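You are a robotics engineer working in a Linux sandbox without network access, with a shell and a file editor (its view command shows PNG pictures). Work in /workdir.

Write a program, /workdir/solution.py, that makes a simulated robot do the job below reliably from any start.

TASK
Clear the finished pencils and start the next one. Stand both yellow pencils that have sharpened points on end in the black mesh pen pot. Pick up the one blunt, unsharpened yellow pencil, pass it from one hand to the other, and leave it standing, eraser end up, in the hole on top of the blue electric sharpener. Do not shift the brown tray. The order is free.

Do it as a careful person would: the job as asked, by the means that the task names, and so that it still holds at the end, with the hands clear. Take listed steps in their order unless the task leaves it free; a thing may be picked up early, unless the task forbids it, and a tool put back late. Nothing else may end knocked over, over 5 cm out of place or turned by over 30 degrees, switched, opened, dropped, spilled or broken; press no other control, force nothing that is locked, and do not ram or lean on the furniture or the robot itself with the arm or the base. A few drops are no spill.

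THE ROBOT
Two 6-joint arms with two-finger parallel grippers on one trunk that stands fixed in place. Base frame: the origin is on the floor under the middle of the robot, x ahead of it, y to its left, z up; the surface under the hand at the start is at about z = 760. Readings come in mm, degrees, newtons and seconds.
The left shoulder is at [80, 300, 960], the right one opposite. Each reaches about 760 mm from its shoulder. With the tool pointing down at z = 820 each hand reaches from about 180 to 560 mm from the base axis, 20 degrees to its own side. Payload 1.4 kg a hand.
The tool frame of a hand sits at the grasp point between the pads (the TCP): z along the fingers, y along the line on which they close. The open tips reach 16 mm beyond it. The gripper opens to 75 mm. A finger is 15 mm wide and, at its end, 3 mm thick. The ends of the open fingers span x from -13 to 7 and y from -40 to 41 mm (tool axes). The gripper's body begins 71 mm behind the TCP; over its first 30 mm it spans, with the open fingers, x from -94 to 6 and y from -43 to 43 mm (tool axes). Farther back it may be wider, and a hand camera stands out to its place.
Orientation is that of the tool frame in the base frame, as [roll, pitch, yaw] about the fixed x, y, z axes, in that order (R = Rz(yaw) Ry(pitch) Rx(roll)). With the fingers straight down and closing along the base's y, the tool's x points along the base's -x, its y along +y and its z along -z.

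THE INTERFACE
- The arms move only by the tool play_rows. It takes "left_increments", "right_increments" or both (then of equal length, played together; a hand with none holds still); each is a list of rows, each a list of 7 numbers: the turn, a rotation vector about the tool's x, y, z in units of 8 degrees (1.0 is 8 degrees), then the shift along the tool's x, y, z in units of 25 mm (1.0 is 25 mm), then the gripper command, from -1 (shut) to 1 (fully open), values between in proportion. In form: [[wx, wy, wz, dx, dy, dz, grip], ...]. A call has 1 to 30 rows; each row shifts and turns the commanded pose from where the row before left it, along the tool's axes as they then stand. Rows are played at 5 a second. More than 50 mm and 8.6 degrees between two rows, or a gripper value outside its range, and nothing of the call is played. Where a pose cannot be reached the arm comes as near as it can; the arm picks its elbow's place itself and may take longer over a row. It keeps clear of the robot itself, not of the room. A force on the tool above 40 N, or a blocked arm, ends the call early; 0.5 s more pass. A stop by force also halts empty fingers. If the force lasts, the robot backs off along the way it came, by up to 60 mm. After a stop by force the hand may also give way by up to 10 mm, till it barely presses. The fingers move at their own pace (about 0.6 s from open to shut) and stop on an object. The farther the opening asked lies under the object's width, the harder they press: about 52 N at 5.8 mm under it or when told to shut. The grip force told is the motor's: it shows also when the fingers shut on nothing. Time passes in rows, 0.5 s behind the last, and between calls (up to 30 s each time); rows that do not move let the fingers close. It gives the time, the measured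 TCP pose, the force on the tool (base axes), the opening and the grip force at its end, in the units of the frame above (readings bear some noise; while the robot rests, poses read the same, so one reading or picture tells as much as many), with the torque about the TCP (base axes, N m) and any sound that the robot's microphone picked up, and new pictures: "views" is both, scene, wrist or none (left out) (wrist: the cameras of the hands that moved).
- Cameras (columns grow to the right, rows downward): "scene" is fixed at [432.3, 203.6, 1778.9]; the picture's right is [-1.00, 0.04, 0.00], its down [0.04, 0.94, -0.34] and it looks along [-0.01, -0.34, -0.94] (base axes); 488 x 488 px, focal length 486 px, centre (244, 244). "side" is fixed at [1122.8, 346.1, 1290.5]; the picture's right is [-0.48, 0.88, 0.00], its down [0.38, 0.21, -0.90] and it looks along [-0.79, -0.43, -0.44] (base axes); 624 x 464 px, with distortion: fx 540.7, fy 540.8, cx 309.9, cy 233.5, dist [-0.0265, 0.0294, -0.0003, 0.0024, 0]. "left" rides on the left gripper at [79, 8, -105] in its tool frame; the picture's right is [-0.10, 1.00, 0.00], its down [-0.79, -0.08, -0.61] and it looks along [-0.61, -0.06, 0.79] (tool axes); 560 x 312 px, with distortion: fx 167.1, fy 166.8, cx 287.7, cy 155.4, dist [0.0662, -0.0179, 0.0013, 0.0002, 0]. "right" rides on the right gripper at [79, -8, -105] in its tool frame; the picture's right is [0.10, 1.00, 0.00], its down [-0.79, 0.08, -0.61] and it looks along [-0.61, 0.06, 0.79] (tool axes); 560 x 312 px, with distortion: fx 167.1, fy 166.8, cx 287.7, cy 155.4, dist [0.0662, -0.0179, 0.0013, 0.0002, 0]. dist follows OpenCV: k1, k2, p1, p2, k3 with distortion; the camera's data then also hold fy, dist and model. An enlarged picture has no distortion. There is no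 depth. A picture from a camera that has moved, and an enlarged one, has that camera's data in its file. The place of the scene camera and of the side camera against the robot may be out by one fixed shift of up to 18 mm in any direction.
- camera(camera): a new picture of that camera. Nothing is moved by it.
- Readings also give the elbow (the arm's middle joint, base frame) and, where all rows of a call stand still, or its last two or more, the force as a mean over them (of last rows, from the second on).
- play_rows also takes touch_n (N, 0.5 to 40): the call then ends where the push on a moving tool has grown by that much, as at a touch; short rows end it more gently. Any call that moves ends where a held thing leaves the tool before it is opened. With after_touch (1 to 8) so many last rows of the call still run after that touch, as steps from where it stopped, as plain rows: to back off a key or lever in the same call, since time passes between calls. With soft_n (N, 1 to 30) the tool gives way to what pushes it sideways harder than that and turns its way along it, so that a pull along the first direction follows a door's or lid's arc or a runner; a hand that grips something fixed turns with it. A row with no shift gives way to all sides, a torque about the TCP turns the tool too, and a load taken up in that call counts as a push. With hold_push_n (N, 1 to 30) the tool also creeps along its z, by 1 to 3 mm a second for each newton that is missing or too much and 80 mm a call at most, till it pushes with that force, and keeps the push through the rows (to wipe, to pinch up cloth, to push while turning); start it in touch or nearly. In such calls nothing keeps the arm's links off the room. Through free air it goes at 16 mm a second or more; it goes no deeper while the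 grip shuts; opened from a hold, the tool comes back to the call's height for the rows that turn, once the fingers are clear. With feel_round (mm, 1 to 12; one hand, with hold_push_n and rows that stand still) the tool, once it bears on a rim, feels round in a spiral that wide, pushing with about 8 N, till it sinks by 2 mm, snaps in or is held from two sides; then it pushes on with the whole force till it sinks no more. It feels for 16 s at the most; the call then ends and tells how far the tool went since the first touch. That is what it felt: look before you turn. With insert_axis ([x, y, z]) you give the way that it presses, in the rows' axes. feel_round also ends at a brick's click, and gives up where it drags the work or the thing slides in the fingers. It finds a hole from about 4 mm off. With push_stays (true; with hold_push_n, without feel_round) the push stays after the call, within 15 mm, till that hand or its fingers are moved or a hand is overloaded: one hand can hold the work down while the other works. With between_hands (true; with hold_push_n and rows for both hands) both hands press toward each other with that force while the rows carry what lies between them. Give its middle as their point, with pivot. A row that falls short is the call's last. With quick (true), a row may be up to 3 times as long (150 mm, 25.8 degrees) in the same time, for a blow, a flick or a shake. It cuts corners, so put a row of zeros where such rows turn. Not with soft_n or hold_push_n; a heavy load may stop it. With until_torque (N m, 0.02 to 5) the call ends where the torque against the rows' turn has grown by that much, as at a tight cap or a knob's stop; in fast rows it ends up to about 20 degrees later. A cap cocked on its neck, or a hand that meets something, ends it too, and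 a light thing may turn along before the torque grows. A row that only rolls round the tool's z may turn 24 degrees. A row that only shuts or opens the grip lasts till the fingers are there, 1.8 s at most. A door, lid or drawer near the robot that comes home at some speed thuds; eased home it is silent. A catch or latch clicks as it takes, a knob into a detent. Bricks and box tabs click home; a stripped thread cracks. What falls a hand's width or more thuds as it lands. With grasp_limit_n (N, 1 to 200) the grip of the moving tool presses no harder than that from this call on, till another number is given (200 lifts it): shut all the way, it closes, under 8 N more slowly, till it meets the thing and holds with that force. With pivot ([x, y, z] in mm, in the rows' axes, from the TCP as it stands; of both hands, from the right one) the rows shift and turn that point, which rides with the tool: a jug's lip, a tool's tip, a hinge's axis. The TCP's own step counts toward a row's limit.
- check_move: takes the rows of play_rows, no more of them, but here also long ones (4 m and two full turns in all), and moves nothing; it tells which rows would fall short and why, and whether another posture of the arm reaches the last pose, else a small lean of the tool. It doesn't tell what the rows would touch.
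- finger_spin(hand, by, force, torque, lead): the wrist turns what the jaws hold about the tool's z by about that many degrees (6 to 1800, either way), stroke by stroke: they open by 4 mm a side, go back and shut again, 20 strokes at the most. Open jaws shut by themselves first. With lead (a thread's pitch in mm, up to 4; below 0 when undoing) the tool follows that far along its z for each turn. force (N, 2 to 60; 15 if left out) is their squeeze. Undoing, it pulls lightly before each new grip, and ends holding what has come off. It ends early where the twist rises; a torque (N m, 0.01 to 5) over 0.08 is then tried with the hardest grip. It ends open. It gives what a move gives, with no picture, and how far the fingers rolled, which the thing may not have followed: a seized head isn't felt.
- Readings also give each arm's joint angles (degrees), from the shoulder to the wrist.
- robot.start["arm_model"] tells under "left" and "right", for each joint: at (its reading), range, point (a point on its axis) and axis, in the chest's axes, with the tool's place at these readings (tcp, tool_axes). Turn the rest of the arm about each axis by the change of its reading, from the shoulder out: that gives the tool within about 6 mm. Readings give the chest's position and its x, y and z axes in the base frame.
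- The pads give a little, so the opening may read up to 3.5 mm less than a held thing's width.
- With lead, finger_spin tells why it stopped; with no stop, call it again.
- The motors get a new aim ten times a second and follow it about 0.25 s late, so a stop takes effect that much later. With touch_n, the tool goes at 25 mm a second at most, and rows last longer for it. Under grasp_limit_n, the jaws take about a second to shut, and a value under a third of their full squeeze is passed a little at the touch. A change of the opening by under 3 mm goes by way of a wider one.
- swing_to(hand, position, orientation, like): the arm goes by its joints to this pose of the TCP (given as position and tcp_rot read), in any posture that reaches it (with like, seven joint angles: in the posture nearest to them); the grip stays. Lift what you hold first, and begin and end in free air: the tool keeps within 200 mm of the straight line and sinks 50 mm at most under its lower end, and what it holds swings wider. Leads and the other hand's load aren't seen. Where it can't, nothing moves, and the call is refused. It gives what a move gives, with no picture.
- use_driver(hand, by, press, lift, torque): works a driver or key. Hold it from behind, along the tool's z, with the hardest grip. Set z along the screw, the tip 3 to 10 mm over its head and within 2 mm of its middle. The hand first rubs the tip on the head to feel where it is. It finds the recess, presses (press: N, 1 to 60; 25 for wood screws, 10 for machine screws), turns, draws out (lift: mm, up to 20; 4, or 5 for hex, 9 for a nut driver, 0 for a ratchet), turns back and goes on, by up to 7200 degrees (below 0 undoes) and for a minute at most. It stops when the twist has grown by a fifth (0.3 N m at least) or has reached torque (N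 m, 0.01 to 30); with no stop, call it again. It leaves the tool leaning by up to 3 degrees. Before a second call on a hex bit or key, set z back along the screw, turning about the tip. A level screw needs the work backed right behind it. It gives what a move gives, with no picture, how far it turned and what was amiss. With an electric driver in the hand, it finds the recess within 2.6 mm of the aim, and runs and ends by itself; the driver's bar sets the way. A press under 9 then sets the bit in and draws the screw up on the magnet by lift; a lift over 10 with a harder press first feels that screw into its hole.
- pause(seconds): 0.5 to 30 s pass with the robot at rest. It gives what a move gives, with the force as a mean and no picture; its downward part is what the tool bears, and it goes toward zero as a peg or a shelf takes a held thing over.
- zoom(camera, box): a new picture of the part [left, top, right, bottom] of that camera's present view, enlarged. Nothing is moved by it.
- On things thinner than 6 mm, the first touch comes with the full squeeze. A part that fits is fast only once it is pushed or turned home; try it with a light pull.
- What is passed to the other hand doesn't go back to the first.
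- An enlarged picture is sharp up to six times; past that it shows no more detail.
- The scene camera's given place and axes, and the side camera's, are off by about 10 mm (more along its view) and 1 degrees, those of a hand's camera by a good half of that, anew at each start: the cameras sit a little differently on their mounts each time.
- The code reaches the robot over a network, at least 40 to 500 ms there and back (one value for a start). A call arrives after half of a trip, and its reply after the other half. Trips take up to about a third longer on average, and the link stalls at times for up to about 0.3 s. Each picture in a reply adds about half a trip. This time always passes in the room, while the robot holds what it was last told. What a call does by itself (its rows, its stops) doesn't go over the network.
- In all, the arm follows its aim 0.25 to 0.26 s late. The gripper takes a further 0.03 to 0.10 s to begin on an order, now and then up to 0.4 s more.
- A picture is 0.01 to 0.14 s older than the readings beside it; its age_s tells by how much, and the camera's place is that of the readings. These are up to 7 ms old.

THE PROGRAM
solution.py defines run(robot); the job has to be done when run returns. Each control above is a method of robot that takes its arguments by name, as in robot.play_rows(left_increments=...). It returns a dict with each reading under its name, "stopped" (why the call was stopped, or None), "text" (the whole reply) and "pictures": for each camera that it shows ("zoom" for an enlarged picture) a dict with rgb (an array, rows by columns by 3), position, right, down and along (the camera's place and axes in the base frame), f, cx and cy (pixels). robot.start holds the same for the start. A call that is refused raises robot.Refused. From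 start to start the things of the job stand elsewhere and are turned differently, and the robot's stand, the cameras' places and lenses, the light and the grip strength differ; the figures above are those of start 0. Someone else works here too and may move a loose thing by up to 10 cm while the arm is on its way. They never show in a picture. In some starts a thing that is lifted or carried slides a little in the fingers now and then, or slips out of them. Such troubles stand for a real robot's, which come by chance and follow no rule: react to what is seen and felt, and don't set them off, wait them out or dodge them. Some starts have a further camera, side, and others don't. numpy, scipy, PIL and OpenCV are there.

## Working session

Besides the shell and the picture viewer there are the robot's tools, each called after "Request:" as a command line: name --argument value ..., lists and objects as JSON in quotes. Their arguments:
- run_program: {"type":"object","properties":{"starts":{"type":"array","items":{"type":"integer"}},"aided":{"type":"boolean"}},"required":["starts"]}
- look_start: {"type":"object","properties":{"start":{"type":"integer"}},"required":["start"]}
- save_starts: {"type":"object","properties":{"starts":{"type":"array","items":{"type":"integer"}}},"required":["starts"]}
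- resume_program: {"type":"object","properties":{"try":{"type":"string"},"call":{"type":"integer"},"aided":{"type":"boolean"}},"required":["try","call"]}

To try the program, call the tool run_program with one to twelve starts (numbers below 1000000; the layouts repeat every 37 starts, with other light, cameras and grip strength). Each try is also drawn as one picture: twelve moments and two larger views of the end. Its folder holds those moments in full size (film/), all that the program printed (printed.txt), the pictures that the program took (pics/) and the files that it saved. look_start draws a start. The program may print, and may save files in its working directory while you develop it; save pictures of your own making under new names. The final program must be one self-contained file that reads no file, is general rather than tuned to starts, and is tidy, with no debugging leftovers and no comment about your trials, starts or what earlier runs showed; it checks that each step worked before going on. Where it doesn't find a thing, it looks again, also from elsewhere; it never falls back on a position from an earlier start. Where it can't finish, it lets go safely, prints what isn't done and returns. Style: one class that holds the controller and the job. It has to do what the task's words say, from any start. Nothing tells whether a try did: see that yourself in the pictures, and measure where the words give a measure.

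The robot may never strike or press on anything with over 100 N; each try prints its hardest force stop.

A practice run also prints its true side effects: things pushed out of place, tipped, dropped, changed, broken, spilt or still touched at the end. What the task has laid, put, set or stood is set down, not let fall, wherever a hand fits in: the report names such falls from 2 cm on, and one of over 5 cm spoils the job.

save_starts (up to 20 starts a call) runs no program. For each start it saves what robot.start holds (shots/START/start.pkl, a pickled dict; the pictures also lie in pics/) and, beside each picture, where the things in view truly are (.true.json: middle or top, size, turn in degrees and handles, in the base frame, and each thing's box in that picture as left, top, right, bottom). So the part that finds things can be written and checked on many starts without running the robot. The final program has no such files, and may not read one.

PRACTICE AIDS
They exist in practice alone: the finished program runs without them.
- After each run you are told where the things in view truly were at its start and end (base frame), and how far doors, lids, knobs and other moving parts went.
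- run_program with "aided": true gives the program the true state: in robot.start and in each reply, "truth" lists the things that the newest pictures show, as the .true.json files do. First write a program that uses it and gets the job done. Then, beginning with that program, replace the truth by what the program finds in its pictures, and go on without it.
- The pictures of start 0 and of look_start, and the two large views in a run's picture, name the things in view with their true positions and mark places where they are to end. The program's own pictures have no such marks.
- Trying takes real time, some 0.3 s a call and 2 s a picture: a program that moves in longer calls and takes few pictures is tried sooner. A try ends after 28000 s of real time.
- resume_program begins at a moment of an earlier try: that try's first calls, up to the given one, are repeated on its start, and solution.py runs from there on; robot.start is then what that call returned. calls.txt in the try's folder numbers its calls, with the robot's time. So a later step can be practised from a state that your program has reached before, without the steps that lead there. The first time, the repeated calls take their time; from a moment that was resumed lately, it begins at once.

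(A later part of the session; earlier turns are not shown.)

```bash
cd /workdir && cat src/01_geometry.py src/02_pictures.py
```

```text
"""Stand the sharpened pencils in the pen pot and the blunt one in the sharpener.

The robot first calibrates its arms and cameras from a tour of hand pictures,
so that all that follows works in one true frame (mm, degrees). Then it looks
at the desk, moves one pencil, and looks again, until nothing is left to do.
Poses are 4 x 4 matrices; a pencil is the pair of its ends, eraser first.
"""
from itertools import product
from types import SimpleNamespace

import cv2
import numpy as np
from scipy import ndimage
from scipy.optimize import least_squares
from scipy.sparse.csgraph import dijkstra
from scipy.spatial import cKDTree
from scipy.spatial.transform import Rotation

# The robot. Joints: azimuth, shoulder, elbow, wrist pitch, wrist yaw, roll.
SIDE = {"left": 1, "right": -1}
OTHER = {"left": "right", "right": "left"}
UPPER_ARM, FOREARM, WRIST_LINK, SHOULDER_OUT = 264.0, 252.24, 74.0, 20.0
WRIST_IN_TOOL = np.array([-44.0, 0.0, -166.3])
JOINT_LOW = np.array([-100.0, -80.0, 10.0, -68.0, -80.0, -111.0])
JOINT_HIGH = np.array([100.0, 110.0, 152.0, 96.0, 80.0, 111.0])
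FRICTION = np.array([0.19, 0.55, 0.5, 0.32, 0.26, 0.34])
USUAL_TORQUES = np.array([0, 8, 5, 0.8, 0, 0])
FULL_OPENING, OPENING = 75.0, 20.0
TRUNK_FRONT = 160.0
FINGER_TIP = 16.0
PAD = np.array([-3.0, 0.0, 8.0])

# Postures of the right arm: clear of the work, and a tour high over the desk that turns every joint.
PARK = (-40, -5, 75, 70, 0, 0)
TOUR = [(-11, -29, 121, 51, -8, -100), (23, -12, 122, 24, 28, -93), (56, 20, 85, 80, 50, -89),
        (25, 43, 40, 87, 36, -95), (27, 36, 55, 54, -5, -97), (16, 45, 29, 87, -12, -84),
        (37, 42, 26, 82, 8, -54), (65, -2, 107, 81, 48, -11), (14, 35, 45, 79, 12, 89),
        (39, 42, 38, 74, 6, 78), (-1, -3, 111, 31, -10, 98), (22, -33, 116, 54, -21, 97),
        (-18, 19, 85, 83, -46, 71), (-24, 41, 46, 87, -53, 92), (9, 51, 32, 76, -53, 89),
        (3, 36, 60, 87, -54, 62)]

# An arm's errors, six of each kind (joint offsets, camera mount, base, sag under load, play): usual values and spreads.
OFFSET, MOUNT, BASE, SAG, PLAY = (slice(6 * k, 6 * k + 6) for k in range(5))
USUAL_ERRORS = np.array([[0, 0.55, -0.3, 0.9, 0, 0.5], [0, 0, 0, 0, 0, 0], [0.3, -1.2, 0, 5, -1, -2],
                         [0, 0.045, 0.13, 0.22, 0.33, 0], [0.12, 0, 0, 0.07, 0.15, 0]]).ravel()
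ERROR_SPREAD = np.array([[0.45, 0.45, 0.9, 2.2, 2.2, 2.2], [0.35, 0.35, 0.35, 4.5, 4.5, 4.5],
                         [0.3, 0.35, 1e-3, 5.5, 3.5, 3.5], [1e-3, 0.015, 0.08, 0.12, 0.2, 1e-3],
                         [0.03, 1e-3, 1e-3, 0.05, 0.06, 1e-3]]).ravel()

# The desk and the things on it; heights are over the desk.
WORK_AREA = ((200.0, 960.0), (-560.0, 560.0))
CELL = 2.0
DESK = 760.0
PENCIL_LENGTH, PENCIL_RADIUS, BARE_END = 190.0, 3.7, 21.0
POT_RADIUS, POT_HEIGHT, POT_FLOOR = 41.6, 95.0, 4.0
SHARPENER_RADIUS, SHARPENER_HEIGHT, HOLE_DEPTH = 60.0, 161.0, 48.0
PANEL = (29.6, 23.6, 11.2)
CLUTTER_HEIGHT, TRAY_HEIGHT, PUNCH_HEIGHT = 26.0, 58.0, 102.0
TRAY_SIZE, PUNCH_SIZE = np.array([279.0, 150.0]), np.array([115.0, 105.0])

X, Y, Z = np.eye(3)


# ---------------------------------------------------------------- geometry

def norm(v):
    return np.linalg.norm(v, axis=-1)


def unit(v):
    return v / np.maximum(norm(v), 1e-12)[..., None]


def turn(axis, degrees):
    v = np.asarray(axis, float) * np.asarray(degrees, float)[..., None]
    return Rotation.from_rotvec(v.reshape(-1, 3), degrees=True).as_matrix().reshape(*v.shape, 3)


def turn_vector(R):
    return Rotation.from_matrix(R).as_rotvec(degrees=True)


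def pose(R, p):
    T = np.zeros(np.broadcast_shapes(np.shape(R)[:-2], np.shape(p)[:-1]) + (4, 4))
    T[..., :3, :3], T[..., :3, 3], T[..., 3, 3] = R, p, 1
    return T


def spin(axis, degrees):
    return pose(turn(axis, degrees), np.zeros(3))


def small_pose(v):
    return pose(turn(v[:3], 1.0), v[3:6])


def frame(x, y, origin):
    """The pose with this x axis, and its y axis as near to `y` as can be."""
    x = unit(x)
    z = unit(np.cross(x, y))
    return pose(np.stack(np.broadcast_arrays(x, np.cross(z, x), z), -1), origin)


def inverse(T):
    return np.linalg.inv(T)


def apply(T, points):
    points = np.asarray(points, float)
    if points.ndim == 1:
        return T[..., :3, :3] @ points + T[..., :3, 3]
    return points @ np.swapaxes(T[..., :3, :3], -1, -2) + T[..., None, :3, 3]


def shifted(T, shift):
    return pose(T[..., :3, :3], T[..., :3, 3] + shift)


def backed(T, distance):
    """A pose drawn back along its own z."""
    return shifted(T, -distance * T[..., :3, 2])


def heading(degrees):
    a = np.radians(degrees)
    return np.stack([np.cos(a), np.sin(a), np.zeros_like(a)], -1)


def azimuth(v):
    return np.degrees(np.arctan2(v[..., 1], v[..., 0]))


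def angle_between(a, b):
    return np.degrees(np.arccos(np.clip((unit(a) * unit(b)).sum(-1), -1, 1)))


def combinations(*values):
    """One array for each list of values; together they run through all combinations."""
    return [a.ravel().astype(float) for a in np.meshgrid(*values, indexing="ij")]


def best_first(merit, most):
    """The indices of the highest finite merits."""
    return np.argsort(-merit)[:min(most, np.isfinite(merit).sum())]


def direction(ends):
    return unit(ends[..., 1, :] - ends[..., 0, :])


def length(ends):
    return norm(ends[1] - ends[0])


def points_along(ends, count):
    return np.linspace(ends[..., 0, :], ends[..., 1, :], count, axis=-2)


def distance_to_segment(points, ends):
    along = np.clip((points - ends[0]) @ direction(ends), 0, length(ends))
    return norm(points - ends[0] - along[..., None] * direction(ends))


def straight_path(A, B, step, angle=5.0):
    """Poses from A (left out) to B, at most `step` mm and `angle` degrees apart."""
    w, d = turn_vector(A[:3, :3].T @ B[:3, :3]), B[:3, 3] - A[:3, 3]
    share = np.linspace(0, 1, int(max(norm(d) / step, norm(w) / angle)) + 2)[1:]
    return pose(A[:3, :3] @ turn(w, share), A[:3, 3] + d * share[:, None])


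# -------------------------------------------------------------- kinematics

def make_arm(hand, errors):
    """An arm's model: its errors, its base's true pose, and its usual joint errors."""
    base = pose(np.eye(3), [60.0, 300.0 * SIDE[hand], 960.0]) @ small_pose(errors[BASE])
    offsets = errors[OFFSET] + errors[SAG] * USUAL_TORQUES
    return SimpleNamespace(hand=hand, errors=errors, base=base, offsets=offsets)


NOMINAL = {hand: make_arm(hand, np.zeros(30)) for hand in SIDE}


def mirrored(hand, q):
    """Joint angles of the right arm, carried over to this one."""
    return np.array(q, float) * (1 if hand == "right" else np.array([-1, 1, 1, 1, -1, -1]))


def arm_chain(arm, q):
    """The tool's pose, and a point and the axis of every joint."""
    R = arm.base[:3, :3] @ turn(Z, q[..., 0])
    up, across = R[..., 2], R[..., 1]
    points = [arm.base[:3, 3] + out * R[..., 0] for out in (0, SHOULDER_OUT)]
    for joint, length in ((1, UPPER_ARM), (2, FOREARM), (3, WRIST_LINK)):
        R = R @ turn(Y, q[..., joint])
        points.append(points[-1] + length * R[..., 2])
    yaw_axis = R[..., 0]
    R = R @ turn(X, q[..., 4]) @ turn(Z, q[..., 5])
    axes = [up, across, across, across, yaw_axis, R[..., 2]]
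    return pose(R, points[-1] - R @ WRIST_IN_TOOL), np.stack(points + points[-1:], -2), np.stack(axes, -2)


def forward(arm, q):
    return arm_chain(arm, q)[0]


def joints_for(arm, T):
    """Elbow-up joint angles for a tool pose; a straight elbow where it is too far."""
    T = inverse(arm.base) @ T
    wrist = apply(T, WRIST_IN_TOOL)
    M = turn(Z, -azimuth(wrist)) @ T[..., :3, :3]
    pitch = np.arctan2(M[..., 0, 2], M[..., 2, 2])
    pitch = pitch + 2 * np.pi * (pitch < -0.5)
    out = norm(wrist[..., :2]) - SHOULDER_OUT - WRIST_LINK * np.sin(pitch)
    up = wrist[..., 2] - WRIST_LINK * np.cos(pitch)
    bend = np.arccos(np.clip((out**2 + up**2 - UPPER_ARM**2 - FOREARM**2) / (2 * UPPER_ARM * FOREARM), -1, 1))
    lean = np.arctan2(out, up) - np.arctan2(FOREARM * np.sin(bend), UPPER_ARM + FOREARM * np.cos(bend))
    yaw, roll = np.arcsin(np.clip(-M[..., 1, 2], -1, 1)), np.arctan2(M[..., 1, 0], M[..., 1, 1])
    return np.degrees(np.stack([np.radians(azimuth(wrist)), lean, bend, pitch - lean - bend, yaw, roll], -1))


def joint_room(arm, T):
    """Degrees left to the nearest joint limit at a pose, toward a straight elbow by half; below zero out of reach."""
    q = joints_for(arm, T) - arm.offsets
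    return np.minimum((q - JOINT_LOW) * [1, 1, 0.5, 1, 1, 1], JOINT_HIGH - q).min(-1)


def joint_loads(arm, q, slack):
    """Rough holding torques (N m), which bend the joints, and the side of its play that each joint rests on."""
    _, points, axes = arm_chain(arm, q)
    centres = np.array([(points[1] + points[2]) / 2, (points[2] + points[3]) / 2, points[4], points[4] + 60 * axes[5]])
    weights = np.array([1.2, 0.9, 0.4, 1.1]) * 9.81e-3
    torques = np.zeros(6)
    for j in range(1, 5):
        lever = weights[j - 1:] @ (centres[j - 1:] - points[j])
        torques[j] = lever[0] * axes[j, 1] - lever[1] * axes[j, 0]
    return torques, np.r_[slack, np.tanh(torques[1:] / 0.1)]


def joint_errors(arm, q, slack):
    """True joint angles less the read ones."""
    torques, sides = joint_loads(arm, q, slack)
    return arm.errors[OFFSET] + arm.errors[SAG] * torques + arm.errors[PLAY] * sides


def joint_path(arm, start, goal):
    """Joint angles from start (left out) to goal, in steps that fit a row."""
    n = int(np.abs(goal - start).max() / 5) + 1
    while True:
        path = np.linspace(start, goal, n + 1)
        poses = forward(arm, path)
        steps = inverse(poses[:-1]) @ poses[1:]
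        excess = max(norm(steps[:, :3, 3]).max() / 34, norm(turn_vector(steps[:, :3, :3])).max() / 5.5)
        if excess <= 1:
            return path[1:]
        n = int(n * excess) + 1


# ------------------------------------------------------- the robot's shape

def box_points(low, high, step):
    """A grid of points on the surface of a box."""
    points = np.stack(combinations(*(np.linspace(a, b, int((b - a) / step) + 2) for a, b in zip(low, high))), -1)
    return points[((points == low) | (points == high)).any(1)]


def ring_points(centre, radius, count):
    """Points of a level circle."""
    return np.asarray(centre)[..., None, :] + radius * heading(np.arange(count) * 360 / count)


FINGER_SECTIONS = ((16, -13, 3), (8, -20, 4), (0, -27, 6), (-10, -35, 8),
                   (-28, -50, 15), (-40, -67, 22), (-53, -98, 33), (-66, -98, 33))
FINGER = np.array([(x, y, z) for z, back, thickness in FINGER_SECTIONS
                   for x in np.linspace(back, 7, int((7 - back) / 12) + 2) for y in (0, thickness)])
PALM = box_points((-94, -43, -100), (6, 43, -66), 20)
MOTOR = ring_points([(-44, 0, z) for z in range(-195, -100, 20)], 31, 8).reshape(-1, 3)
CAMERA_BODY = np.vstack([box_points((68, -24, -138), (108, 24, -98), 15),
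                         box_points((-15, -10, -127), (74, 10, -115), 20)])
LINK_RADIUS = 40.0


def finger_points(opening):
    finger = FINGER + opening / 2 * Y
    return [finger, finger * [1, -1, 1]]


def hand_points(opening):
    return np.vstack([*finger_points(opening), PALM, MOTOR, CAMERA_BODY])


def link_segments(arm, q):
    """The middle lines of upper arm, forearm, wrist link and the wrist's motor."""
    _, points, axes = arm_chain(arm, q)
    motor_end = points[..., 4:5, :] - 70 * axes[..., 4:5, :]
    line = np.concatenate([points[..., 1:5, :], motor_end], -2)
    return np.stack([line[..., :-1, :], line[..., 1:, :]], -2)


# ---------------------------------------------------------------- pictures

FAR = 3000.0
YELLOW = np.float32([-0.5, 1.5, -1.3])


def make_view(camera, picture):
    """A picture with its lens and the camera's pose as the robot gives it."""
    axes = Rotation.from_matrix(np.column_stack([picture["right"], picture["down"], picture["along"]]))
    given = pose(axes.as_matrix(), picture["position"])
    fx, fy = picture["f"], picture.get("fy", picture["f"])
    K = np.array([[fx, 0, picture["cx"] - 0.5], [0, fy, picture["cy"] - 0.5], [0, 0, 1]])
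    rgb, dist = np.ascontiguousarray(picture["rgb"][..., :3]), np.array(picture.get("dist", np.zeros(5)), float)
    return SimpleNamespace(camera=camera, rgb=rgb, K=K, dist=dist, given=given, T=given,
                           grey=rgb.mean(2, dtype=np.float32), yellow=rgb @ YELLOW)


def pixels(view, points):
    """Where points of the room lie in a picture; far outside it if they are behind the camera."""
    local = apply(inverse(view.T), points)
    flat = np.clip(local[..., :2] / np.maximum(local[..., 2:], 1e-3), -50, 50)
    r2 = np.minimum((flat**2).sum(-1, keepdims=True), 4.0)
    k1, k2, p1, p2, _ = view.dist
    flat = flat * (1 + k1 * r2 + k2 * r2**2 + 2 * (flat @ [p2, p1])[..., None]) + r2 * [p2, p1]
    return flat * view.K[[0, 1], [0, 1]] + view.K[:2, 2]


def camera_rays(view, uv):
    uv, rounds = np.asarray(uv, float), (cv2.TERM_CRITERIA_COUNT, 20, 0)
    flat = cv2.undistortPointsIter(uv.reshape(-1, 1, 2), view.K, view.dist, None, None, rounds)
    return np.c_[flat[:, 0], np.ones(len(flat))].reshape(*uv.shape[:-1], 3)


def eye(view):
    return view.T[:3, 3]


def pixel_size(view, points):
    """How many millimetres a pixel covers at these points."""
    return norm(points - eye(view)) / view.K[0, 0]


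def at_height(view, points, height):
    """Points slid along their lines of sight to another height."""
    sight = points - eye(view)
    return eye(view) + sight * ((height - eye(view)[2]) / np.minimum(sight[..., 2], -1e-3))[..., None]


def sample(image, uv, outside=None):
    """An image's values at fractional pixels; beyond its border `outside`, or else the border's own."""
    flat = np.asarray(uv, np.float32).reshape(-1, 2)
    table = np.resize(flat, (len(flat) // 1024 + 1, 1024, 2))
    border = cv2.BORDER_REPLICATE if outside is None else cv2.BORDER_CONSTANT
    values = cv2.remap(image, table, None, cv2.INTER_LINEAR, borderMode=border, borderValue=outside or 0)
    return values.reshape(-1, *image.shape[2:])[:len(flat)].reshape(*np.shape(uv)[:-1], *image.shape[2:])


def depths(view, points):
    return (points - eye(view)) @ view.T[:3, 2]


def visible(view, points):
    """Whether points lie in a picture, with no part of the robot in front of them."""
    return sample(view.free, pixels(view, points), -FAR) > np.abs(depths(view, points))


def free_depth(view, postures):
    """How far each pixel sees before it may meet an arm; a posture is an arm with its joint angles and opening."""
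    corners, parts = box_points([-0.8 * LINK_RADIUS] * 3, [0.8 * LINK_RADIUS] * 3, 100), []
    for arm, q, opening in postures:
        shape = [apply(forward(arm, q), part) for part in (*finger_points(opening), PALM, MOTOR, CAMERA_BODY)]
        shape += [(ends[:, None] + corners).reshape(-1, 3) for ends in link_segments(arm, q)]
        parts += [part[depths(view, part) > 20] for part in (shape[:3] if arm.hand == view.camera else shape)]
    free = np.full(view.grey.shape, FAR, np.float32)
    for part in sorted(filter(len, parts), key=lambda part: -depths(view, part).min()):
        depth, hull = depths(view, part), cv2.convexHull(pixels(view, part).astype(np.int32))
        cv2.fillPoly(free, [hull], depth.min() - 10)
        cv2.polylines(free, [hull], True, depth.min() - 10, int(7 * view.K[0, 0] / np.median(depth)) + 1)
    return free


def hiding(view, pencils):
    """A view in which these pencils count as hidden, so that they aren't taken for another."""
    free = view.free.copy()
    for points in (points_along(ends, 20) for ends in pencils):
        if len(points := points[depths(view, points) > 50]):
            width = int(14 * view.K[0, 0] / np.median(depths(view, points))) + 1
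            cv2.polylines(free, [pixels(view, points).astype(np.int32)], False, 0, width)
    return SimpleNamespace(**vars(view) | dict(free=free))


def desk_grid(height):
    """Points of a level plane over the work area, laid out as a picture seen from above."""
    x, y = np.meshgrid(*(np.arange(low, high, CELL) for low, high in WORK_AREA), indexing="ij")
    return np.dstack([x, y, np.full(x.shape, DESK + height)])


def grid_cells(points):
    """The cells of the desk grid under points, as indices."""
    return tuple(np.clip(np.rint((points[..., k] - low) / CELL), 0, (high - low) / CELL - 1).astype(int)
                 for k, (low, high) in enumerate(WORK_AREA))


def meeting_points(origins, directions, owner, count):
    """For each group of rays, the point nearest to them all."""
    across = np.eye(3) - directions[:, :, None] * directions[:, None, :]
    A, b = np.tile(1e-9 * np.eye(3), (count, 1, 1)), np.zeros((count, 3, 1))
    np.add.at(A, owner, across)
    np.add.at(b, owner, across @ origins[:, :, None])
    return np.linalg.solve(A, b)[:, :, 0]
```

```bash
cd /workdir && cat src/03_calibration.py src/04_finding.py
```

```text
# ------------------------------------------------------------- calibration

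HAND_VIEW_SPREAD = np.r_[[0.09] * 3, [0.7] * 3]
FIXED_VIEW_SPREAD = np.r_[[1.0] * 3, [18.0] * 3]


def hand_camera_pose(arm, view):
    """The true pose of a hand's camera, from the joint angles read with its picture."""
    mount = inverse(forward(NOMINAL[arm.hand], view.q)) @ view.given
    return forward(arm, view.q + joint_errors(arm, view.q, view.slack)) @ mount @ small_pose(arm.errors[MOUNT])


def camera_jacobian(arm, view, T):
    """How a hand's camera turns and shifts with each of its arm's errors."""
    def about(points, axes):
        return np.hstack([axes, np.radians(np.cross(axes, T[:3, 3] - points))]).T

    joints = about(*arm_chain(arm, view.q)[1:])
    torques, sides = joint_loads(arm, view.q, view.slack)
    return np.hstack([joints, np.kron(np.eye(2), T[:3, :3]), about(arm.base[:3, 3], np.eye(3)), np.eye(6)[:, 3:],
                      joints * torques, joints * sides])


def find_features(view):
    """Rays (camera frame, z = 1) and descriptors of features, in the picture and in its map of the desk."""
    grey = (255 * (view.grey / 255) ** 0.7).astype(np.uint8)
    mask = cv2.erode(np.uint8(view.free == FAR), np.ones((9, 9)), borderValue=0)
    desk = desk_grid(20)
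    on_desk = pixels(view, desk).astype(np.float32)
    desk_mask = sample(mask, on_desk, 0) * (unit(desk - eye(view))[..., 2] < -0.45)
    found, codes = [np.zeros((0, 2))], [np.zeros((0, 128), np.float32)]
    for image, allowed, back in ((grey, mask, None), (sample(grey, on_desk), desk_mask, on_desk)):
        keys, code = cv2.SIFT_create(900, contrastThreshold=0.012).detectAndCompute(image, allowed)
        if keys:
            uv = np.array([k.pt for k in keys]) - 0.25
            found.append(camera_rays(view, uv if back is None else sample(back, uv))[:, :2])
            codes.append(np.sqrt(code / code.sum(1, keepdims=True)))
    return np.vstack(found), np.vstack(codes)


def link_features(features, poses, tolerance):
    """Tracks of (view, feature) that look alike and whose rays meet within `tolerance` (rad)."""
    sights = [unit(np.c_[f, np.ones(len(f))]) @ T[:3, :3].T for (f, _), T in zip(features, poses)]
    rough, links = tolerance > 0.03, []
    for i in range(len(features)):
        for j in range(i):
            if min(len(sights[i]), len(sights[j])) < 8:
                continue
            distance = np.sqrt(np.maximum(2 - 2 * features[i][1] @ features[j][1].T, 0))
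            a, b = np.arange(len(distance)), distance.argmin(1)
            nearest = np.partition(distance, 1, axis=1)
            plane = unit(np.cross(poses[i][:3, 3] - poses[j][:3, 3] + 1e-6, sights[i]))
            good = ((nearest[:, 0] < (0.75 if rough else 0.85) * nearest[:, 1]) & (distance.argmin(0)[b] == a)
                    & (np.abs((plane * sights[j][b]).sum(1)) < tolerance))
            a, b = a[good], b[good]
            if rough:
                if len(a) < 12:
                    continue
                pairs = features[i][0][a], features[j][0][b]
                agree = cv2.findEssentialMat(*pairs, np.eye(3), cv2.RANSAC, 0.99, 0.005)[1]
                if agree is None or agree.sum() < 10:
                    continue
                a, b = a[agree[:, 0] > 0], b[agree[:, 0] > 0]
            links += [(distance[m, n], (i, m), (j, n)) for m, n in zip(a, b)]
    track_of = {}
    for _, a, b in sorted(links):
        first, second = track_of.setdefault(a, dict([a])), track_of.setdefault(b, dict([b]))
        if not first.keys() & second.keys():
            first.update(second)
            track_of.update({item: first for item in second.items()})
    return [t for t in {id(t): t for t in track_of.values()}.values() if len(t) >= 3]


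def reduced_system(poses, points, seen_by, owner, seen, scale):
    """Normal equations of the reprojection error in the poses alone, and the step of the points."""
    R, offset = poses[seen_by, :3, :3], points[owner] - poses[seen_by, :3, 3]
    local = np.einsum("nji,nj->ni", R, offset)
    depth = np.maximum(local[:, 2:], 30)
    miss = local[:, :2] / depth - seen
    weight = (local[:, 2] > 30) / (scale**2 + (miss**2).sum(1))
    by_local = np.dstack([np.tile(np.eye(2), (len(R), 1, 1)), -local[:, :2] / depth]) / depth[:, :, None]
    by_point = by_local @ R.transpose(0, 2, 1)
    by_pose = np.dstack([np.radians(np.cross(by_point, offset[:, None, :])), -by_point])
    pose_t, point_t = (weight[:, None, None] * J.transpose(0, 2, 1) for J in (by_pose, by_point))
    n, m = len(poses), len(points)
    U, V, W = np.zeros((n, n, 6, 6)), np.tile(1e-4 * np.eye(3), (m, 1, 1)), np.zeros((m, n, 6, 3))
    pose_slope, point_slope = np.zeros((n, 6, 1)), np.zeros((m, 3, 1))
    np.add.at(U, (seen_by, seen_by), pose_t @ by_pose)
    np.add.at(V, owner, point_t @ by_point)
    np.add.at(pose_slope, seen_by, pose_t @ miss[:, :, None])
    np.add.at(point_slope, owner, point_t @ miss[:, :, None])
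    W[owner, seen_by] = pose_t @ by_point
    W, V = W.reshape(m, 6 * n, 3), np.linalg.inv(V)
    WV = W @ V
    S = U.transpose(0, 2, 1, 3).reshape(6 * n, 6 * n) - np.tensordot(WV, W, ([0, 2], [0, 2]))
    slope = pose_slope.ravel() - (WV @ point_slope).sum(0)[:, 0]
    return S, slope, lambda step: -(V @ point_slope)[:, :, 0] - step @ WV, np.hypot(*miss.T)


def calibrate(views):
    """Bundle adjustment of both arms' errors and of the views' poses.

    Returns the arms, each view's pose, and how many of its features agree with the result.
    """
    features = [find_features(view) for view in views]
    n, k = len(views), len(USUAL_ERRORS)
    guess = np.r_[USUAL_ERRORS, USUAL_ERRORS, np.zeros(6 * n)]
    view_spreads = [HAND_VIEW_SPREAD if view.camera in SIDE else FIXED_VIEW_SPREAD for view in views]
    spread = np.concatenate([ERROR_SPREAD, ERROR_SPREAD, *view_spreads])
    part = {"left": slice(0, k), "right": slice(k, 2 * k)}
    state = guess.copy()

    def model():
        arms = {hand: make_arm(hand, state[part[hand]]) for hand in SIDE}
        poses, J = [], np.hstack([np.zeros((6 * n, 2 * k)), np.eye(6 * n)])
        for i, (view, rest) in enumerate(zip(views, state[2 * k:].reshape(n, 6))):
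            T = view.given
            if view.camera in SIDE:
                T = hand_camera_pose(arms[view.camera], view)
                J[6 * i:6 * i + 6, part[view.camera]] = camera_jacobian(arms[view.camera], view, T)
            poses.append(pose(turn(rest[:3], 1.0) @ T[:3, :3], T[:3, 3] + rest[3:]))
        return arms, np.array(poses), J

    agreeing = np.zeros(n)
    for tolerance, scales in ((0.15, (0.03, 0.01, 0.004)), (0.012, (0.004, 0.003))):
        tracks = link_features(features, model()[1], tolerance)
        if not tracks:
            break
        owner, seen_by = np.array([(t, i) for t, track in enumerate(tracks) for i in track]).T
        seen = np.array([features[i][0][f] for track in tracks for i, f in track.items()])
        for scale in scales:
            poses = model()[1]
            sights = np.einsum("nij,nj->ni", poses[seen_by, :3, :3], unit(np.c_[seen, np.ones(len(seen))]))
            points = meeting_points(poses[seen_by, :3, 3], sights, owner, len(tracks))
            for _ in range(6):
                _, poses, J = model()
                S, slope, point_step, miss = reduced_system(poses, points, seen_by, owner, seen, scale)
                step = -np.linalg.solve(J.T @ S @ J + np.diag(spread**-2), J.T @ slope + (state - guess) / spread**2)
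                state = state + step
                points += point_step(J @ step)
        agreeing = np.bincount(seen_by, miss < 0.006, n)
    return *model()[:2], agreeing


# --------------------------------------------------------- finding pencils
# A pencil shows as its paint: a yellow stripe that stops short of the eraser and of a sharpened point.

def stripe_scores(views, segments):
    """For each segment, the share of its visible length that looks like a pencil's paint."""
    points = points_along(segments, 16)
    hits, weights = np.zeros(len(segments)), np.full(len(segments), 4.0)
    for view in views:
        across = 8 * unit(np.cross(direction(segments)[:, None], points - eye(view)))
        middle, left, right = (sample(view.yellow, pixels(view, points + k * across)) for k in (0, -1, 1))
        seen = visible(view, points)
        hits += (np.clip((middle - np.maximum(left, right)) / 30, 0, 1) * seen).sum(1)
        weights += seen.sum(1)
    return hits / weights


def yellow_stripes(view):
    """Stripes as long as a pencil's paint, the clearest first, as segments at half the tray's height."""
    grid = desk_grid(TRAY_HEIGHT / 2)
    image = np.where(visible(view, grid), sample(view.yellow, pixels(view, grid)), -100).astype(np.float32)
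    middle, half = grid.mean((0, 1)), norm(np.ptp(grid, axis=(0, 1))) / 2
    u, v = np.meshgrid(*[np.arange(-half, half, CELL)] * 2, indexing="ij")
    found = []
    for angle in range(0, 180, 3):
        points = middle + u[..., None] * heading(angle) + v[..., None] * heading(angle + 90)
        turned = cv2.blur(sample(image, (points - grid[0, 0])[..., 1::-1] / CELL, -100), (1, 3))
        ridge = turned - np.maximum(np.roll(turned, 4, 1), np.roll(turned, -4, 1))
        score = cv2.blur(np.clip(ridge / 30, 0, 1) * np.clip(turned / 30, 0, 1), (1, int(150 / CELL)))
        peaks = (score > 0.45) & (score == cv2.dilate(score, np.ones((31, 7))))
        found += [(s, p + np.outer([-75, 75], heading(angle))) for s, p in zip(score[peaks], points[peaks])]
    stripes = []
    for _, ends in sorted(found, key=lambda item: -item[0]):
        if all((distance_to_segment(points_along(ends, 10), other) < 12).mean() < 0.4 for other in stripes):
            stripes.append(ends)
    return stripes


def between_edges(view, points, across):
    """How far the middle between the paint's two edges lies from each point, and whether both edges are crisp.

    Unlike the paint's brightest line, this middle doesn't depend on which facets are lit.
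    """
    t = np.arange(-45, 46) / 5
    colour = sample(view.rgb, pixels(view, points[:, None] + t[:, None] * across)).astype(float)
    rise = ndimage.gaussian_filter(colour @ [1, 1, -2] / (colour.sum(2) + 30), (1.5, 2.0), order=(0, 1))
    middles, halves = np.arange(20, len(t) - 20)[:, None], np.arange(16, 21)
    edges = np.sqrt(np.clip(rise[:, middles - halves], 0, None) * np.clip(-rise[:, middles + halves], 0, None)).max(2)
    return t[20 + edges.argmax(1)], edges.max(1) > 0.045


def paint_ends(view, spine, across, rough):
    """Where the paint ends near two indices into its middle line (a point each mm), and whether it really stops."""
    colour = np.mean([sample(view.rgb, pixels(view, spine + k * across)) for k in (-1.5, 0, 1.5)], 0)
    yellow, saturation = colour @ YELLOW, colour @ [0, 1, -2] / (colour @ [0, 1, 1] + 20)
    seen, along = visible(view, spine), unit(spine[-1] - spine[0])
    tips, stops = [], []
    for way, end in zip((-1, 1), rough):
        near = np.clip(end + way * np.arange(-34, 13), 0, len(spine) - 1)
        usual, paint = np.median(saturation[near[:20]]), np.percentile(yellow[near[:20]], 60)
        pale, rich = saturation[near] < usual - 0.3, saturation[near] > max(usual - 0.2, 0.3)
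        level = np.select([pale, rich], [np.minimum(yellow[near], 0), paint], yellow[near])
        beyond = np.median(level[-8:])
        edge = max(np.flatnonzero(level > (paint + max(beyond, 0.15 * paint)) / 2), default=0)
        tips.append(spine[near[edge]] + 0.5 * way * along)
        stops.append(bool(seen[near[max(edge - 5, 0):edge + 6]].all() and paint - beyond > 15 and 10 < edge < 42))
    return np.array(tips), stops


def trace_paint(view, ends, reach):
    """Follows the paint within `reach` of a segment, at the segment's distance; returns its `paint_ends`, or None."""
    middle, along = ends.mean(0), direction(ends)
    s, t = np.arange(-135.0, 136.0), np.arange(-reach - 12, reach + 12.1, 0.5)
    across = np.cross(along, unit(middle - eye(view)))
    if norm(across) < 0.35:
        return None
    across = unit(across)
    grid = middle + s[:, None, None] * along + t[:, None] * across
    yellow = cv2.blur(sample(view.yellow, pixels(view, grid)), (7, 1))
    beside = np.maximum(np.roll(yellow, 15, 1), np.roll(yellow, -15, 1))
    ridge = np.clip(yellow - beside, 0, None) * visible(view, grid) * (yellow > 3)
    first, last = combinations(*[np.arange(-reach, reach + 0.1)] * 2)
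    lines = (first + last)[:, None] / 2 + (last - first)[:, None] * s / 150
    columns = np.clip(np.rint(2 * (lines - t[0])), 8, len(t) - 9).astype(int)
    rows = np.arange(len(s))
    column = columns[(np.minimum(ridge[rows, columns], 60) @ np.clip((110 - np.abs(s)) / 35, 0, 1)).argmax()]
    window = column[:, None] + np.arange(-8, 9)
    strength = ridge[rows[:, None], window].max(1)
    runs, _ = ndimage.label(ndimage.binary_closing(strength > max(12, 0.3 * np.sort(strength)[-30]), np.ones(9)))
    sizes = np.bincount(runs)
    stretch = np.isin(runs, 1 + np.flatnonzero(sizes[1:] >= 18)) & (strength > 12)
    if stretch.sum() < 30:
        return None
    weights = np.clip(ridge[rows[:, None], window] - 0.3 * strength[:, None], 1e-6, None)
    centres, usable = (weights * t[window]).sum(1) / weights.sum(1), stretch
    offsets, crisp = between_edges(view, grid[rows, column], across)
    if (crisp & stretch).sum() > max(30, 0.5 * stretch.sum()):
        centres, usable = t[column] + offsets, crisp & stretch
    trust = usable * 1.0
    for _ in range(4):
        line = np.polyval(np.polyfit(s, centres, 1, w=trust), s)
        trust = usable / (1 + ((centres - line) / 0.7) ** 2)
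    spine = middle + s[:, None] * along + line[:, None] * across
    return paint_ends(view, spine, across, rows[stretch][[0, -1]])


def fit_paint(views, ends, spread, reach, stretch=30.0, axes=np.eye(3)):
    """The paint's ends that best suit the views, and whether each was seen.

    They are held to the guess `ends` by `spread` (mm along the axes), and to its length by `stretch`.
    """
    guess = ends
    for reach in (reach, 4.0):
        traces = [(view, *trace) for view in views if (trace := trace_paint(view, ends, reach))]

        def misses(state):
            trial = state.reshape(2, 3)
            along, found = direction(trial), [[(length(trial) - length(guess)) / stretch]]
            for view, tips, stops in traces:
                plane = unit(np.cross(along, trial[0] - eye(view)))
                aside = (tips - eye(view)) @ plane
                beyond = ((trial - eye(view)) * np.cross(plane, unit(tips - eye(view)))).sum(1)
                blur = np.hypot(0.7, 0.5 * pixel_size(view, tips))
                found += [aside / blur, beyond * stops / (2 * blur)]
            return np.concatenate([np.arcsinh(np.concatenate(found)), ((trial - guess) @ axes / spread).ravel()])

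        ends = least_squares(misses, ends.ravel()).x.reshape(2, 3)
    return ends, np.any([[False, False]] + [stops for _, _, stops in traces], 0)


def paint_of(ends, blunt):
    return ends + np.array([[BARE_END], [0 if blunt else -BARE_END]]) * direction(ends)[..., None, :]


def pencil_of(paint, blunt):
    """The ends of the pencil that has this paint."""
    last = paint[1] if blunt else paint.mean(0) + PENCIL_LENGTH / 2 * direction(paint)
    return last + np.outer([-PENCIL_LENGTH, 0], direction(paint))


def goes_on(views, paint):
    """How much the stretch beyond the paint's last end stands out from both its sides, as an eraser does."""
    points, found = paint[1] + np.outer(np.arange(4, 18), direction(paint)), [0.0]
    for view in views:
        across = 7 * unit(np.cross(direction(paint), points - eye(view)))
        middle, left, right = (sample(view.rgb, pixels(view, points + k * across)).astype(float) for k in (0, -1, 1))
        contrast = np.minimum(norm(middle - left), norm(middle - right)) / (norm(middle) + 60)
        found += list(contrast[visible(view, points)])
    return np.mean(found)


def lying_pencil(view, stripe, others):
    """The pencil that is a stripe in one view, at the heights that other views show; or None."""
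    trace = trace_paint(view, stripe, 6.0)
    if trace is None:
        return None
    first, last = combinations(*[np.arange(0, 170, 4)] * 2)
    segments = at_height(view, trace[0], DESK + np.c_[first, last])
    scores = stripe_scores(others, segments) - 0.001 * np.abs(first - last)
    paint, seen = fit_paint([view, *others], segments[scores.argmax()], 30.0, 6.0)
    blunt = length(paint) > PENCIL_LENGTH - 1.5 * BARE_END
    if goes_on([view], paint) > goes_on([view], paint[::-1]):
        paint = paint[::-1]
    ends = pencil_of(paint, blunt)
    if scores.max() < 0.45 or not seen.all() or abs(length(paint) - length(paint_of(ends, blunt))) > 7:
        return None
    if ends[:, 2].max() < DESK + PENCIL_RADIUS + 3:
        ends[:, 2] = DESK + PENCIL_RADIUS
    return SimpleNamespace(ends=ends, blunt=blunt)


def follow_pencil(views, ends, blunt, spread, reach, axes=np.eye(3), with_end=True):
    """A known pencil's ends, set right by new views; None unless they show it there, by default with an end."""
    paint, seen = fit_paint(views, paint_of(ends, blunt), np.array(spread), reach, 1.0, axes)
    shown = (seen.any() or not with_end) and stripe_scores(views, paint[None])[0] > 0.4
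    return pencil_of(paint, blunt) if shown else None


def held_pencil(views, tool, ends, blunt):
    """The ends of a pencil that may have slid and swung between the pads; or None."""
    slide, sink, swing = combinations(np.arange(-40, 41, 10), (-8, -4, 0, 4, 8), np.arange(-100, 101, 2))
    pad, across = apply(tool, PAD), tool[:3, 1]
    moved = ends - pad + (np.outer(slide, direction(ends)) + np.outer(sink, np.cross(direction(ends), across)))[:, None]
    moved = pad + moved @ turn(across, -swing)
    scores = stripe_scores(views, paint_of(moved, blunt)) - 0.002 * np.abs(swing) - 0.002 * np.abs(slide)
    return follow_pencil(views, moved[scores.argmax()], blunt, (15, 2.5, 15), 8.0, tool[:3, :3])


def potted_pencils(view, rim):
    """The pencils that stand on the pot's floor and lean on its rim, foot last. Two may touch all along."""
    x, y, way = combinations(np.arange(-36, 37, 4), np.arange(-36, 37, 4), np.arange(0, 360, 2))
    inside = np.hypot(x, y) < POT_RADIUS - 3
    feet = rim + np.c_[x, y, 0 * x + POT_FLOOR - POT_HEIGHT][inside]
    down = unit(feet - rim - (POT_RADIUS - 5) * heading(way[inside]))
    ends = np.stack([feet - PENCIL_LENGTH * down, feet], 1)
    points = points_along(paint_of(ends, False), 16)
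    across = np.cross(down[:, None], unit(points - eye(view)))
    paint = np.clip(5 * view.yellow / (view.grey + 20) - 1.2, 0, 1)
    inner, outer = (np.minimum(*(sample(paint, pixels(view, points + k * unit(across)), 0) for k in (-half, half)))
                    for half in (1.8, 5.6))
    scores, found = ((inner - outer - 0.5) * norm(across)).mean(1), []
    while len(found) < 2 and scores.max() > 0.05:
        found.append(ends[scores.argmax()])
        apart = distance_to_segment(pixels(view, points), pixels(view, found[-1])) * depths(view, rim) / view.K[0, 0]
        scores[np.median(apart, 1) < 6] = 0
    return found


def seated_pencil(views, hole):
    """The ends of the blunt pencil if it stands on the floor of the hole, eraser up; or None."""
    ends = hole + np.outer([PENCIL_LENGTH - HOLE_DEPTH, -HOLE_DEPTH], Z)
    showing, seen = fit_paint(views, np.array([paint_of(ends, True)[0], hole]), np.array([8, 8, 30]), 8.0)
    upright = stripe_scores(views, showing[None])[0] > 0.5 and norm(showing[1, :2] - hole[:2]) < 6
    return ends if upright and seen[0] and norm(showing[0] - paint_of(ends, True)[0]) < 12 else None


# ---------------------------------------------- finding pot and sharpener
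# The pot's rim and the sharpener's top panel are dark, level, rounded rectangles in brighter surroundings:
# centre (3), heading, half lengths of the straight sides (2) and corner radius.

POT_SPREAD = np.array([10, 10, 10, 1e-3, 1e-3, 1e-3, 5])
PANEL_SPREAD = np.array([10, 10, 10, 10, 5, 5, 5])
KEEP_SIZE = np.array([1, 1, 0.01, 1, 0.01, 0.01, 0.01])
SHIFT_ONLY = np.array([10, 10, 3, 0.5, 0.02, 0.02, 0.02])


def outline(shape, count=72):
    """Points all round a rounded rectangle, and their outward normals."""
    spokes = heading(np.arange(count) * 360 / count) * 0.7 * (norm(shape[4:6]) + 2 * shape[6])
    core = np.clip(spokes, -np.r_[shape[4:6], 0], np.r_[shape[4:6], 0])
    normals, R = unit(spokes - core), turn(Z, shape[3])
    return shape[:3] + (core + shape[6] * normals) @ R.T, normals @ R.T


def brightening(view, inner, outer):
    """How much brighter a picture is at the outer points than at the inner ones, from -1 to 1."""
    a, b = (sample(view.grey, pixels(view, p)) for p in (inner, outer))
    return (b - a) / (a + b + 20) * visible(view, inner) * visible(view, outer)


def fit_outline(views, shape, spread, reach=6.0):
    """The shape that best follows dark-to-bright edges, and the share of its visible outline that does."""
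    guess, share = shape, 0.0
    for reach in (reach, 3.0, 2.0):
        points, normals = outline(shape)
        offsets = np.arange(-reach, reach + 0.01, 0.2)
        probes = points[:, None] + offsets[:, None] * normals[:, None]
        edges, seen = [], 10
        for view in views:
            step = normals[:, None] * max(0.7, pixel_size(view, shape[:3]))
            rise = sample(view.grey, pixels(view, probes + step)) - sample(view.grey, pixels(view, probes - step))
            best = rise.argmax(1)
            edge, clear = probes[np.arange(len(best)), best], visible(view, probes).all(1)
            strong = brightening(view, edge - step[:, 0], edge + step[:, 0]) > 0.12
            good = clear & strong & (best > 0) & (best < len(offsets) - 1)
            edges.append((view, edge[good], good))
            seen += clear.sum()

        def misses(state):
            points, normals = outline(state)
            found = []
            for view, edge, good in edges:
                plane = unit(np.cross(np.cross(Z, normals[good]), edge - eye(view)))
                found.append(((points[good] - edge) * plane).sum(1) / np.hypot(0.5, pixel_size(view, state[:3])))
            return np.concatenate([np.arcsinh(np.concatenate(found)), (state - guess) / spread])

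        fit = least_squares(misses, shape)
        shape, share = fit.x, (np.abs(fit.fun[:-7]) < 1.2).sum() / seen
    return shape, share


def pot_guess(view):
    """The rim over the dark disc that best shows the pot's silhouette."""
    feet = desk_grid(0)[::2, ::2].reshape(-1, 3)
    feet = feet[sample(view.grey, pixels(view, feet), 255) < 0.6 * np.percentile(view.grey, 85)]
    if not len(feet):
        return None
    rim = feet + POT_HEIGHT * Z
    edges = [brightening(view, *(ring_points(centre, POT_RADIUS + k, 24) for k in (-4, 4))) for centre in (feet, rim)]
    filled = brightening(view, ring_points(feet, POT_RADIUS / 2, 24), ring_points(feet, POT_RADIUS + 4, 24))
    score = np.minimum(np.max(edges, 0), 0.3).mean(1) + 0.5 * np.minimum(filled, 0.3).mean(1)
    return np.r_[rim[score.argmax()], 0, 0, 0, POT_RADIUS]


def desk_colour(view):
    """The colour of the bare desk."""
    middle = desk_grid(0)[90:240:4, 220:380:4].reshape(-1, 3)
    colours = sample(view.rgb, pixels(view, middle)).astype(float)
    return np.median(colours[colours.sum(1) >= np.median(colours.sum(1))], 0)


def sharpener_guess(view):
    """The top panel, as the dark, bluish patch that has the clearest bright frame."""
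    grid = desk_grid(SHARPENER_HEIGHT)
    r, g, b = np.moveaxis(sample(view.rgb, pixels(view, grid)) / desk_colour(view), 2, 0)
    blue = cv2.blur(np.clip(b - np.maximum(r, g), 0, 0.12) * (g < 0.7) * visible(view, grid), (int(56 / CELL),) * 2)
    peaks = (blue == cv2.dilate(blue, np.ones((31, 31)))) & (blue > 0)
    dx, dy = combinations(*[np.arange(-18, 19, 3)] * 2)
    centres = (grid[peaks][np.argsort(-blue[peaks])[:5], None] + np.c_[dx, dy, 0 * dx]).reshape(-1, 1, 3)
    if not len(centres):
        return None
    scores = []
    for angle in range(0, 180, 6):
        points, normals = outline(np.r_[0, 0, 0, angle, PANEL], 36)
        edges = brightening(view, centres + points - 2.5 * normals, centres + points + 2.5 * normals)
        scores.append(np.minimum(edges, 0.3).mean(1))
    angle, centre = np.unravel_index(np.argmax(scores), np.shape(scores))
    return np.r_[centres[centre, 0], 6 * angle, PANEL]


def level_error(views):
    """By how much the views have to rise to show the sharpener's top at its height over the desk."""
    guess = sharpener_guess(views[0])
    panel, share = (None, 0) if guess is None else fit_outline(views, guess, PANEL_SPREAD, 5.0)
    return DESK + SHARPENER_HEIGHT - panel[2] if share > 0.5 else 0.0


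# --------------------------------------------------------------- obstacles
# An obstacle is a map of the distance to its outline on the desk grid, and the height of its top.

def region(mask, height):
    outside, within = (cv2.distanceTransform(m.astype(np.uint8), cv2.DIST_L2, 5) for m in (~mask, mask))
    return np.minimum(outside, 500) * CELL - within * CELL - np.where(mask, -CELL, CELL) / 2, DESK + height


def disc(centre, radius, top):
    return norm(desk_grid(0)[..., :2] - centre[:2]) - radius, top


def large_parts(mask, size):
    """The connected parts of a mask whose extent reaches `size` (mm)."""
    _, labels, stats, _ = cv2.connectedComponentsWithStats(mask.astype(np.uint8))
    return mask & (stats[:, 2:4].max(1) * CELL >= size)[labels]


def rectangle(middle, angle, size):
    """The cells of the desk grid that a turned rectangle covers."""
    return (np.abs((desk_grid(0) - middle) @ turn(Z, angle)[:, :2]) < np.asarray(size) / 2).all(2)


def best_rectangle(image, size, angles, border):
    """The middle and angle of the rectangle that has most of an image inside, and least in a border round it."""
    offsets, matches = CELL * (np.moveaxis(np.indices((181, 181)), 0, 2) - 90), []
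    for angle in angles:
        outside = (np.abs(offsets @ turn(Z, angle)[:2, :2]) - np.asarray(size) / 2).max(2)
        match = cv2.filter2D(np.float32(image), -1, np.float32(2 * (outside < 0) - (outside < border)))
        matches.append((match.max(), match.argmax(), angle))
    _, cell, angle = max(matches)
    return desk_grid(0).reshape(-1, 3)[cell], angle


def fixed_obstacles(view, pencils):
    """Whatever is neither bare desk nor a pencil, the brown tray's walls, and the dark punch in the tray."""
    def colours(height):
        grid = desk_grid(height)
        r, g, b = np.moveaxis(sample(view.rgb, pixels(view, grid)) / desk_colour(view), 2, 0) + 0.04
        covered = np.zeros(r.shape, bool)
        for ends in pencils:
            covered |= distance_to_segment(grid, at_height(view, ends, DESK + height)) < 9
        return r, g, covered, (b < 0.62 * r) & (g > 0.48 * r) & (g < 0.9 * r) & ~covered

    r, g, covered, brown_below = colours(0.8 * CLUTTER_HEIGHT)
    thin = g < 0.7 * cv2.morphologyEx(g, cv2.MORPH_CLOSE, np.ones((5, 5)))
    clutter = large_parts(((g < 0.5) | (g < 0.7 * r) | thin) & ~covered, 30) | ~visible(view, desk_grid(0))
    r, g, covered, brown = colours(TRAY_HEIGHT)
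    middle, angle = best_rectangle(brown & brown_below, TRAY_SIZE, np.arange(0, 180, 1.5), 12)
    tray, inner = (rectangle(middle, angle, TRAY_SIZE + more) for more in (2, -12))
    in_tray = np.where(inner, ~brown & ~brown_below & ~covered, -1)
    punch = rectangle(*best_rectangle(in_tray, PUNCH_SIZE, [angle], 0), PUNCH_SIZE)
    return [region(clutter | tray, CLUTTER_HEIGHT), region(tray & ~inner, TRAY_HEIGHT), region(punch, PUNCH_HEIGHT)]
```

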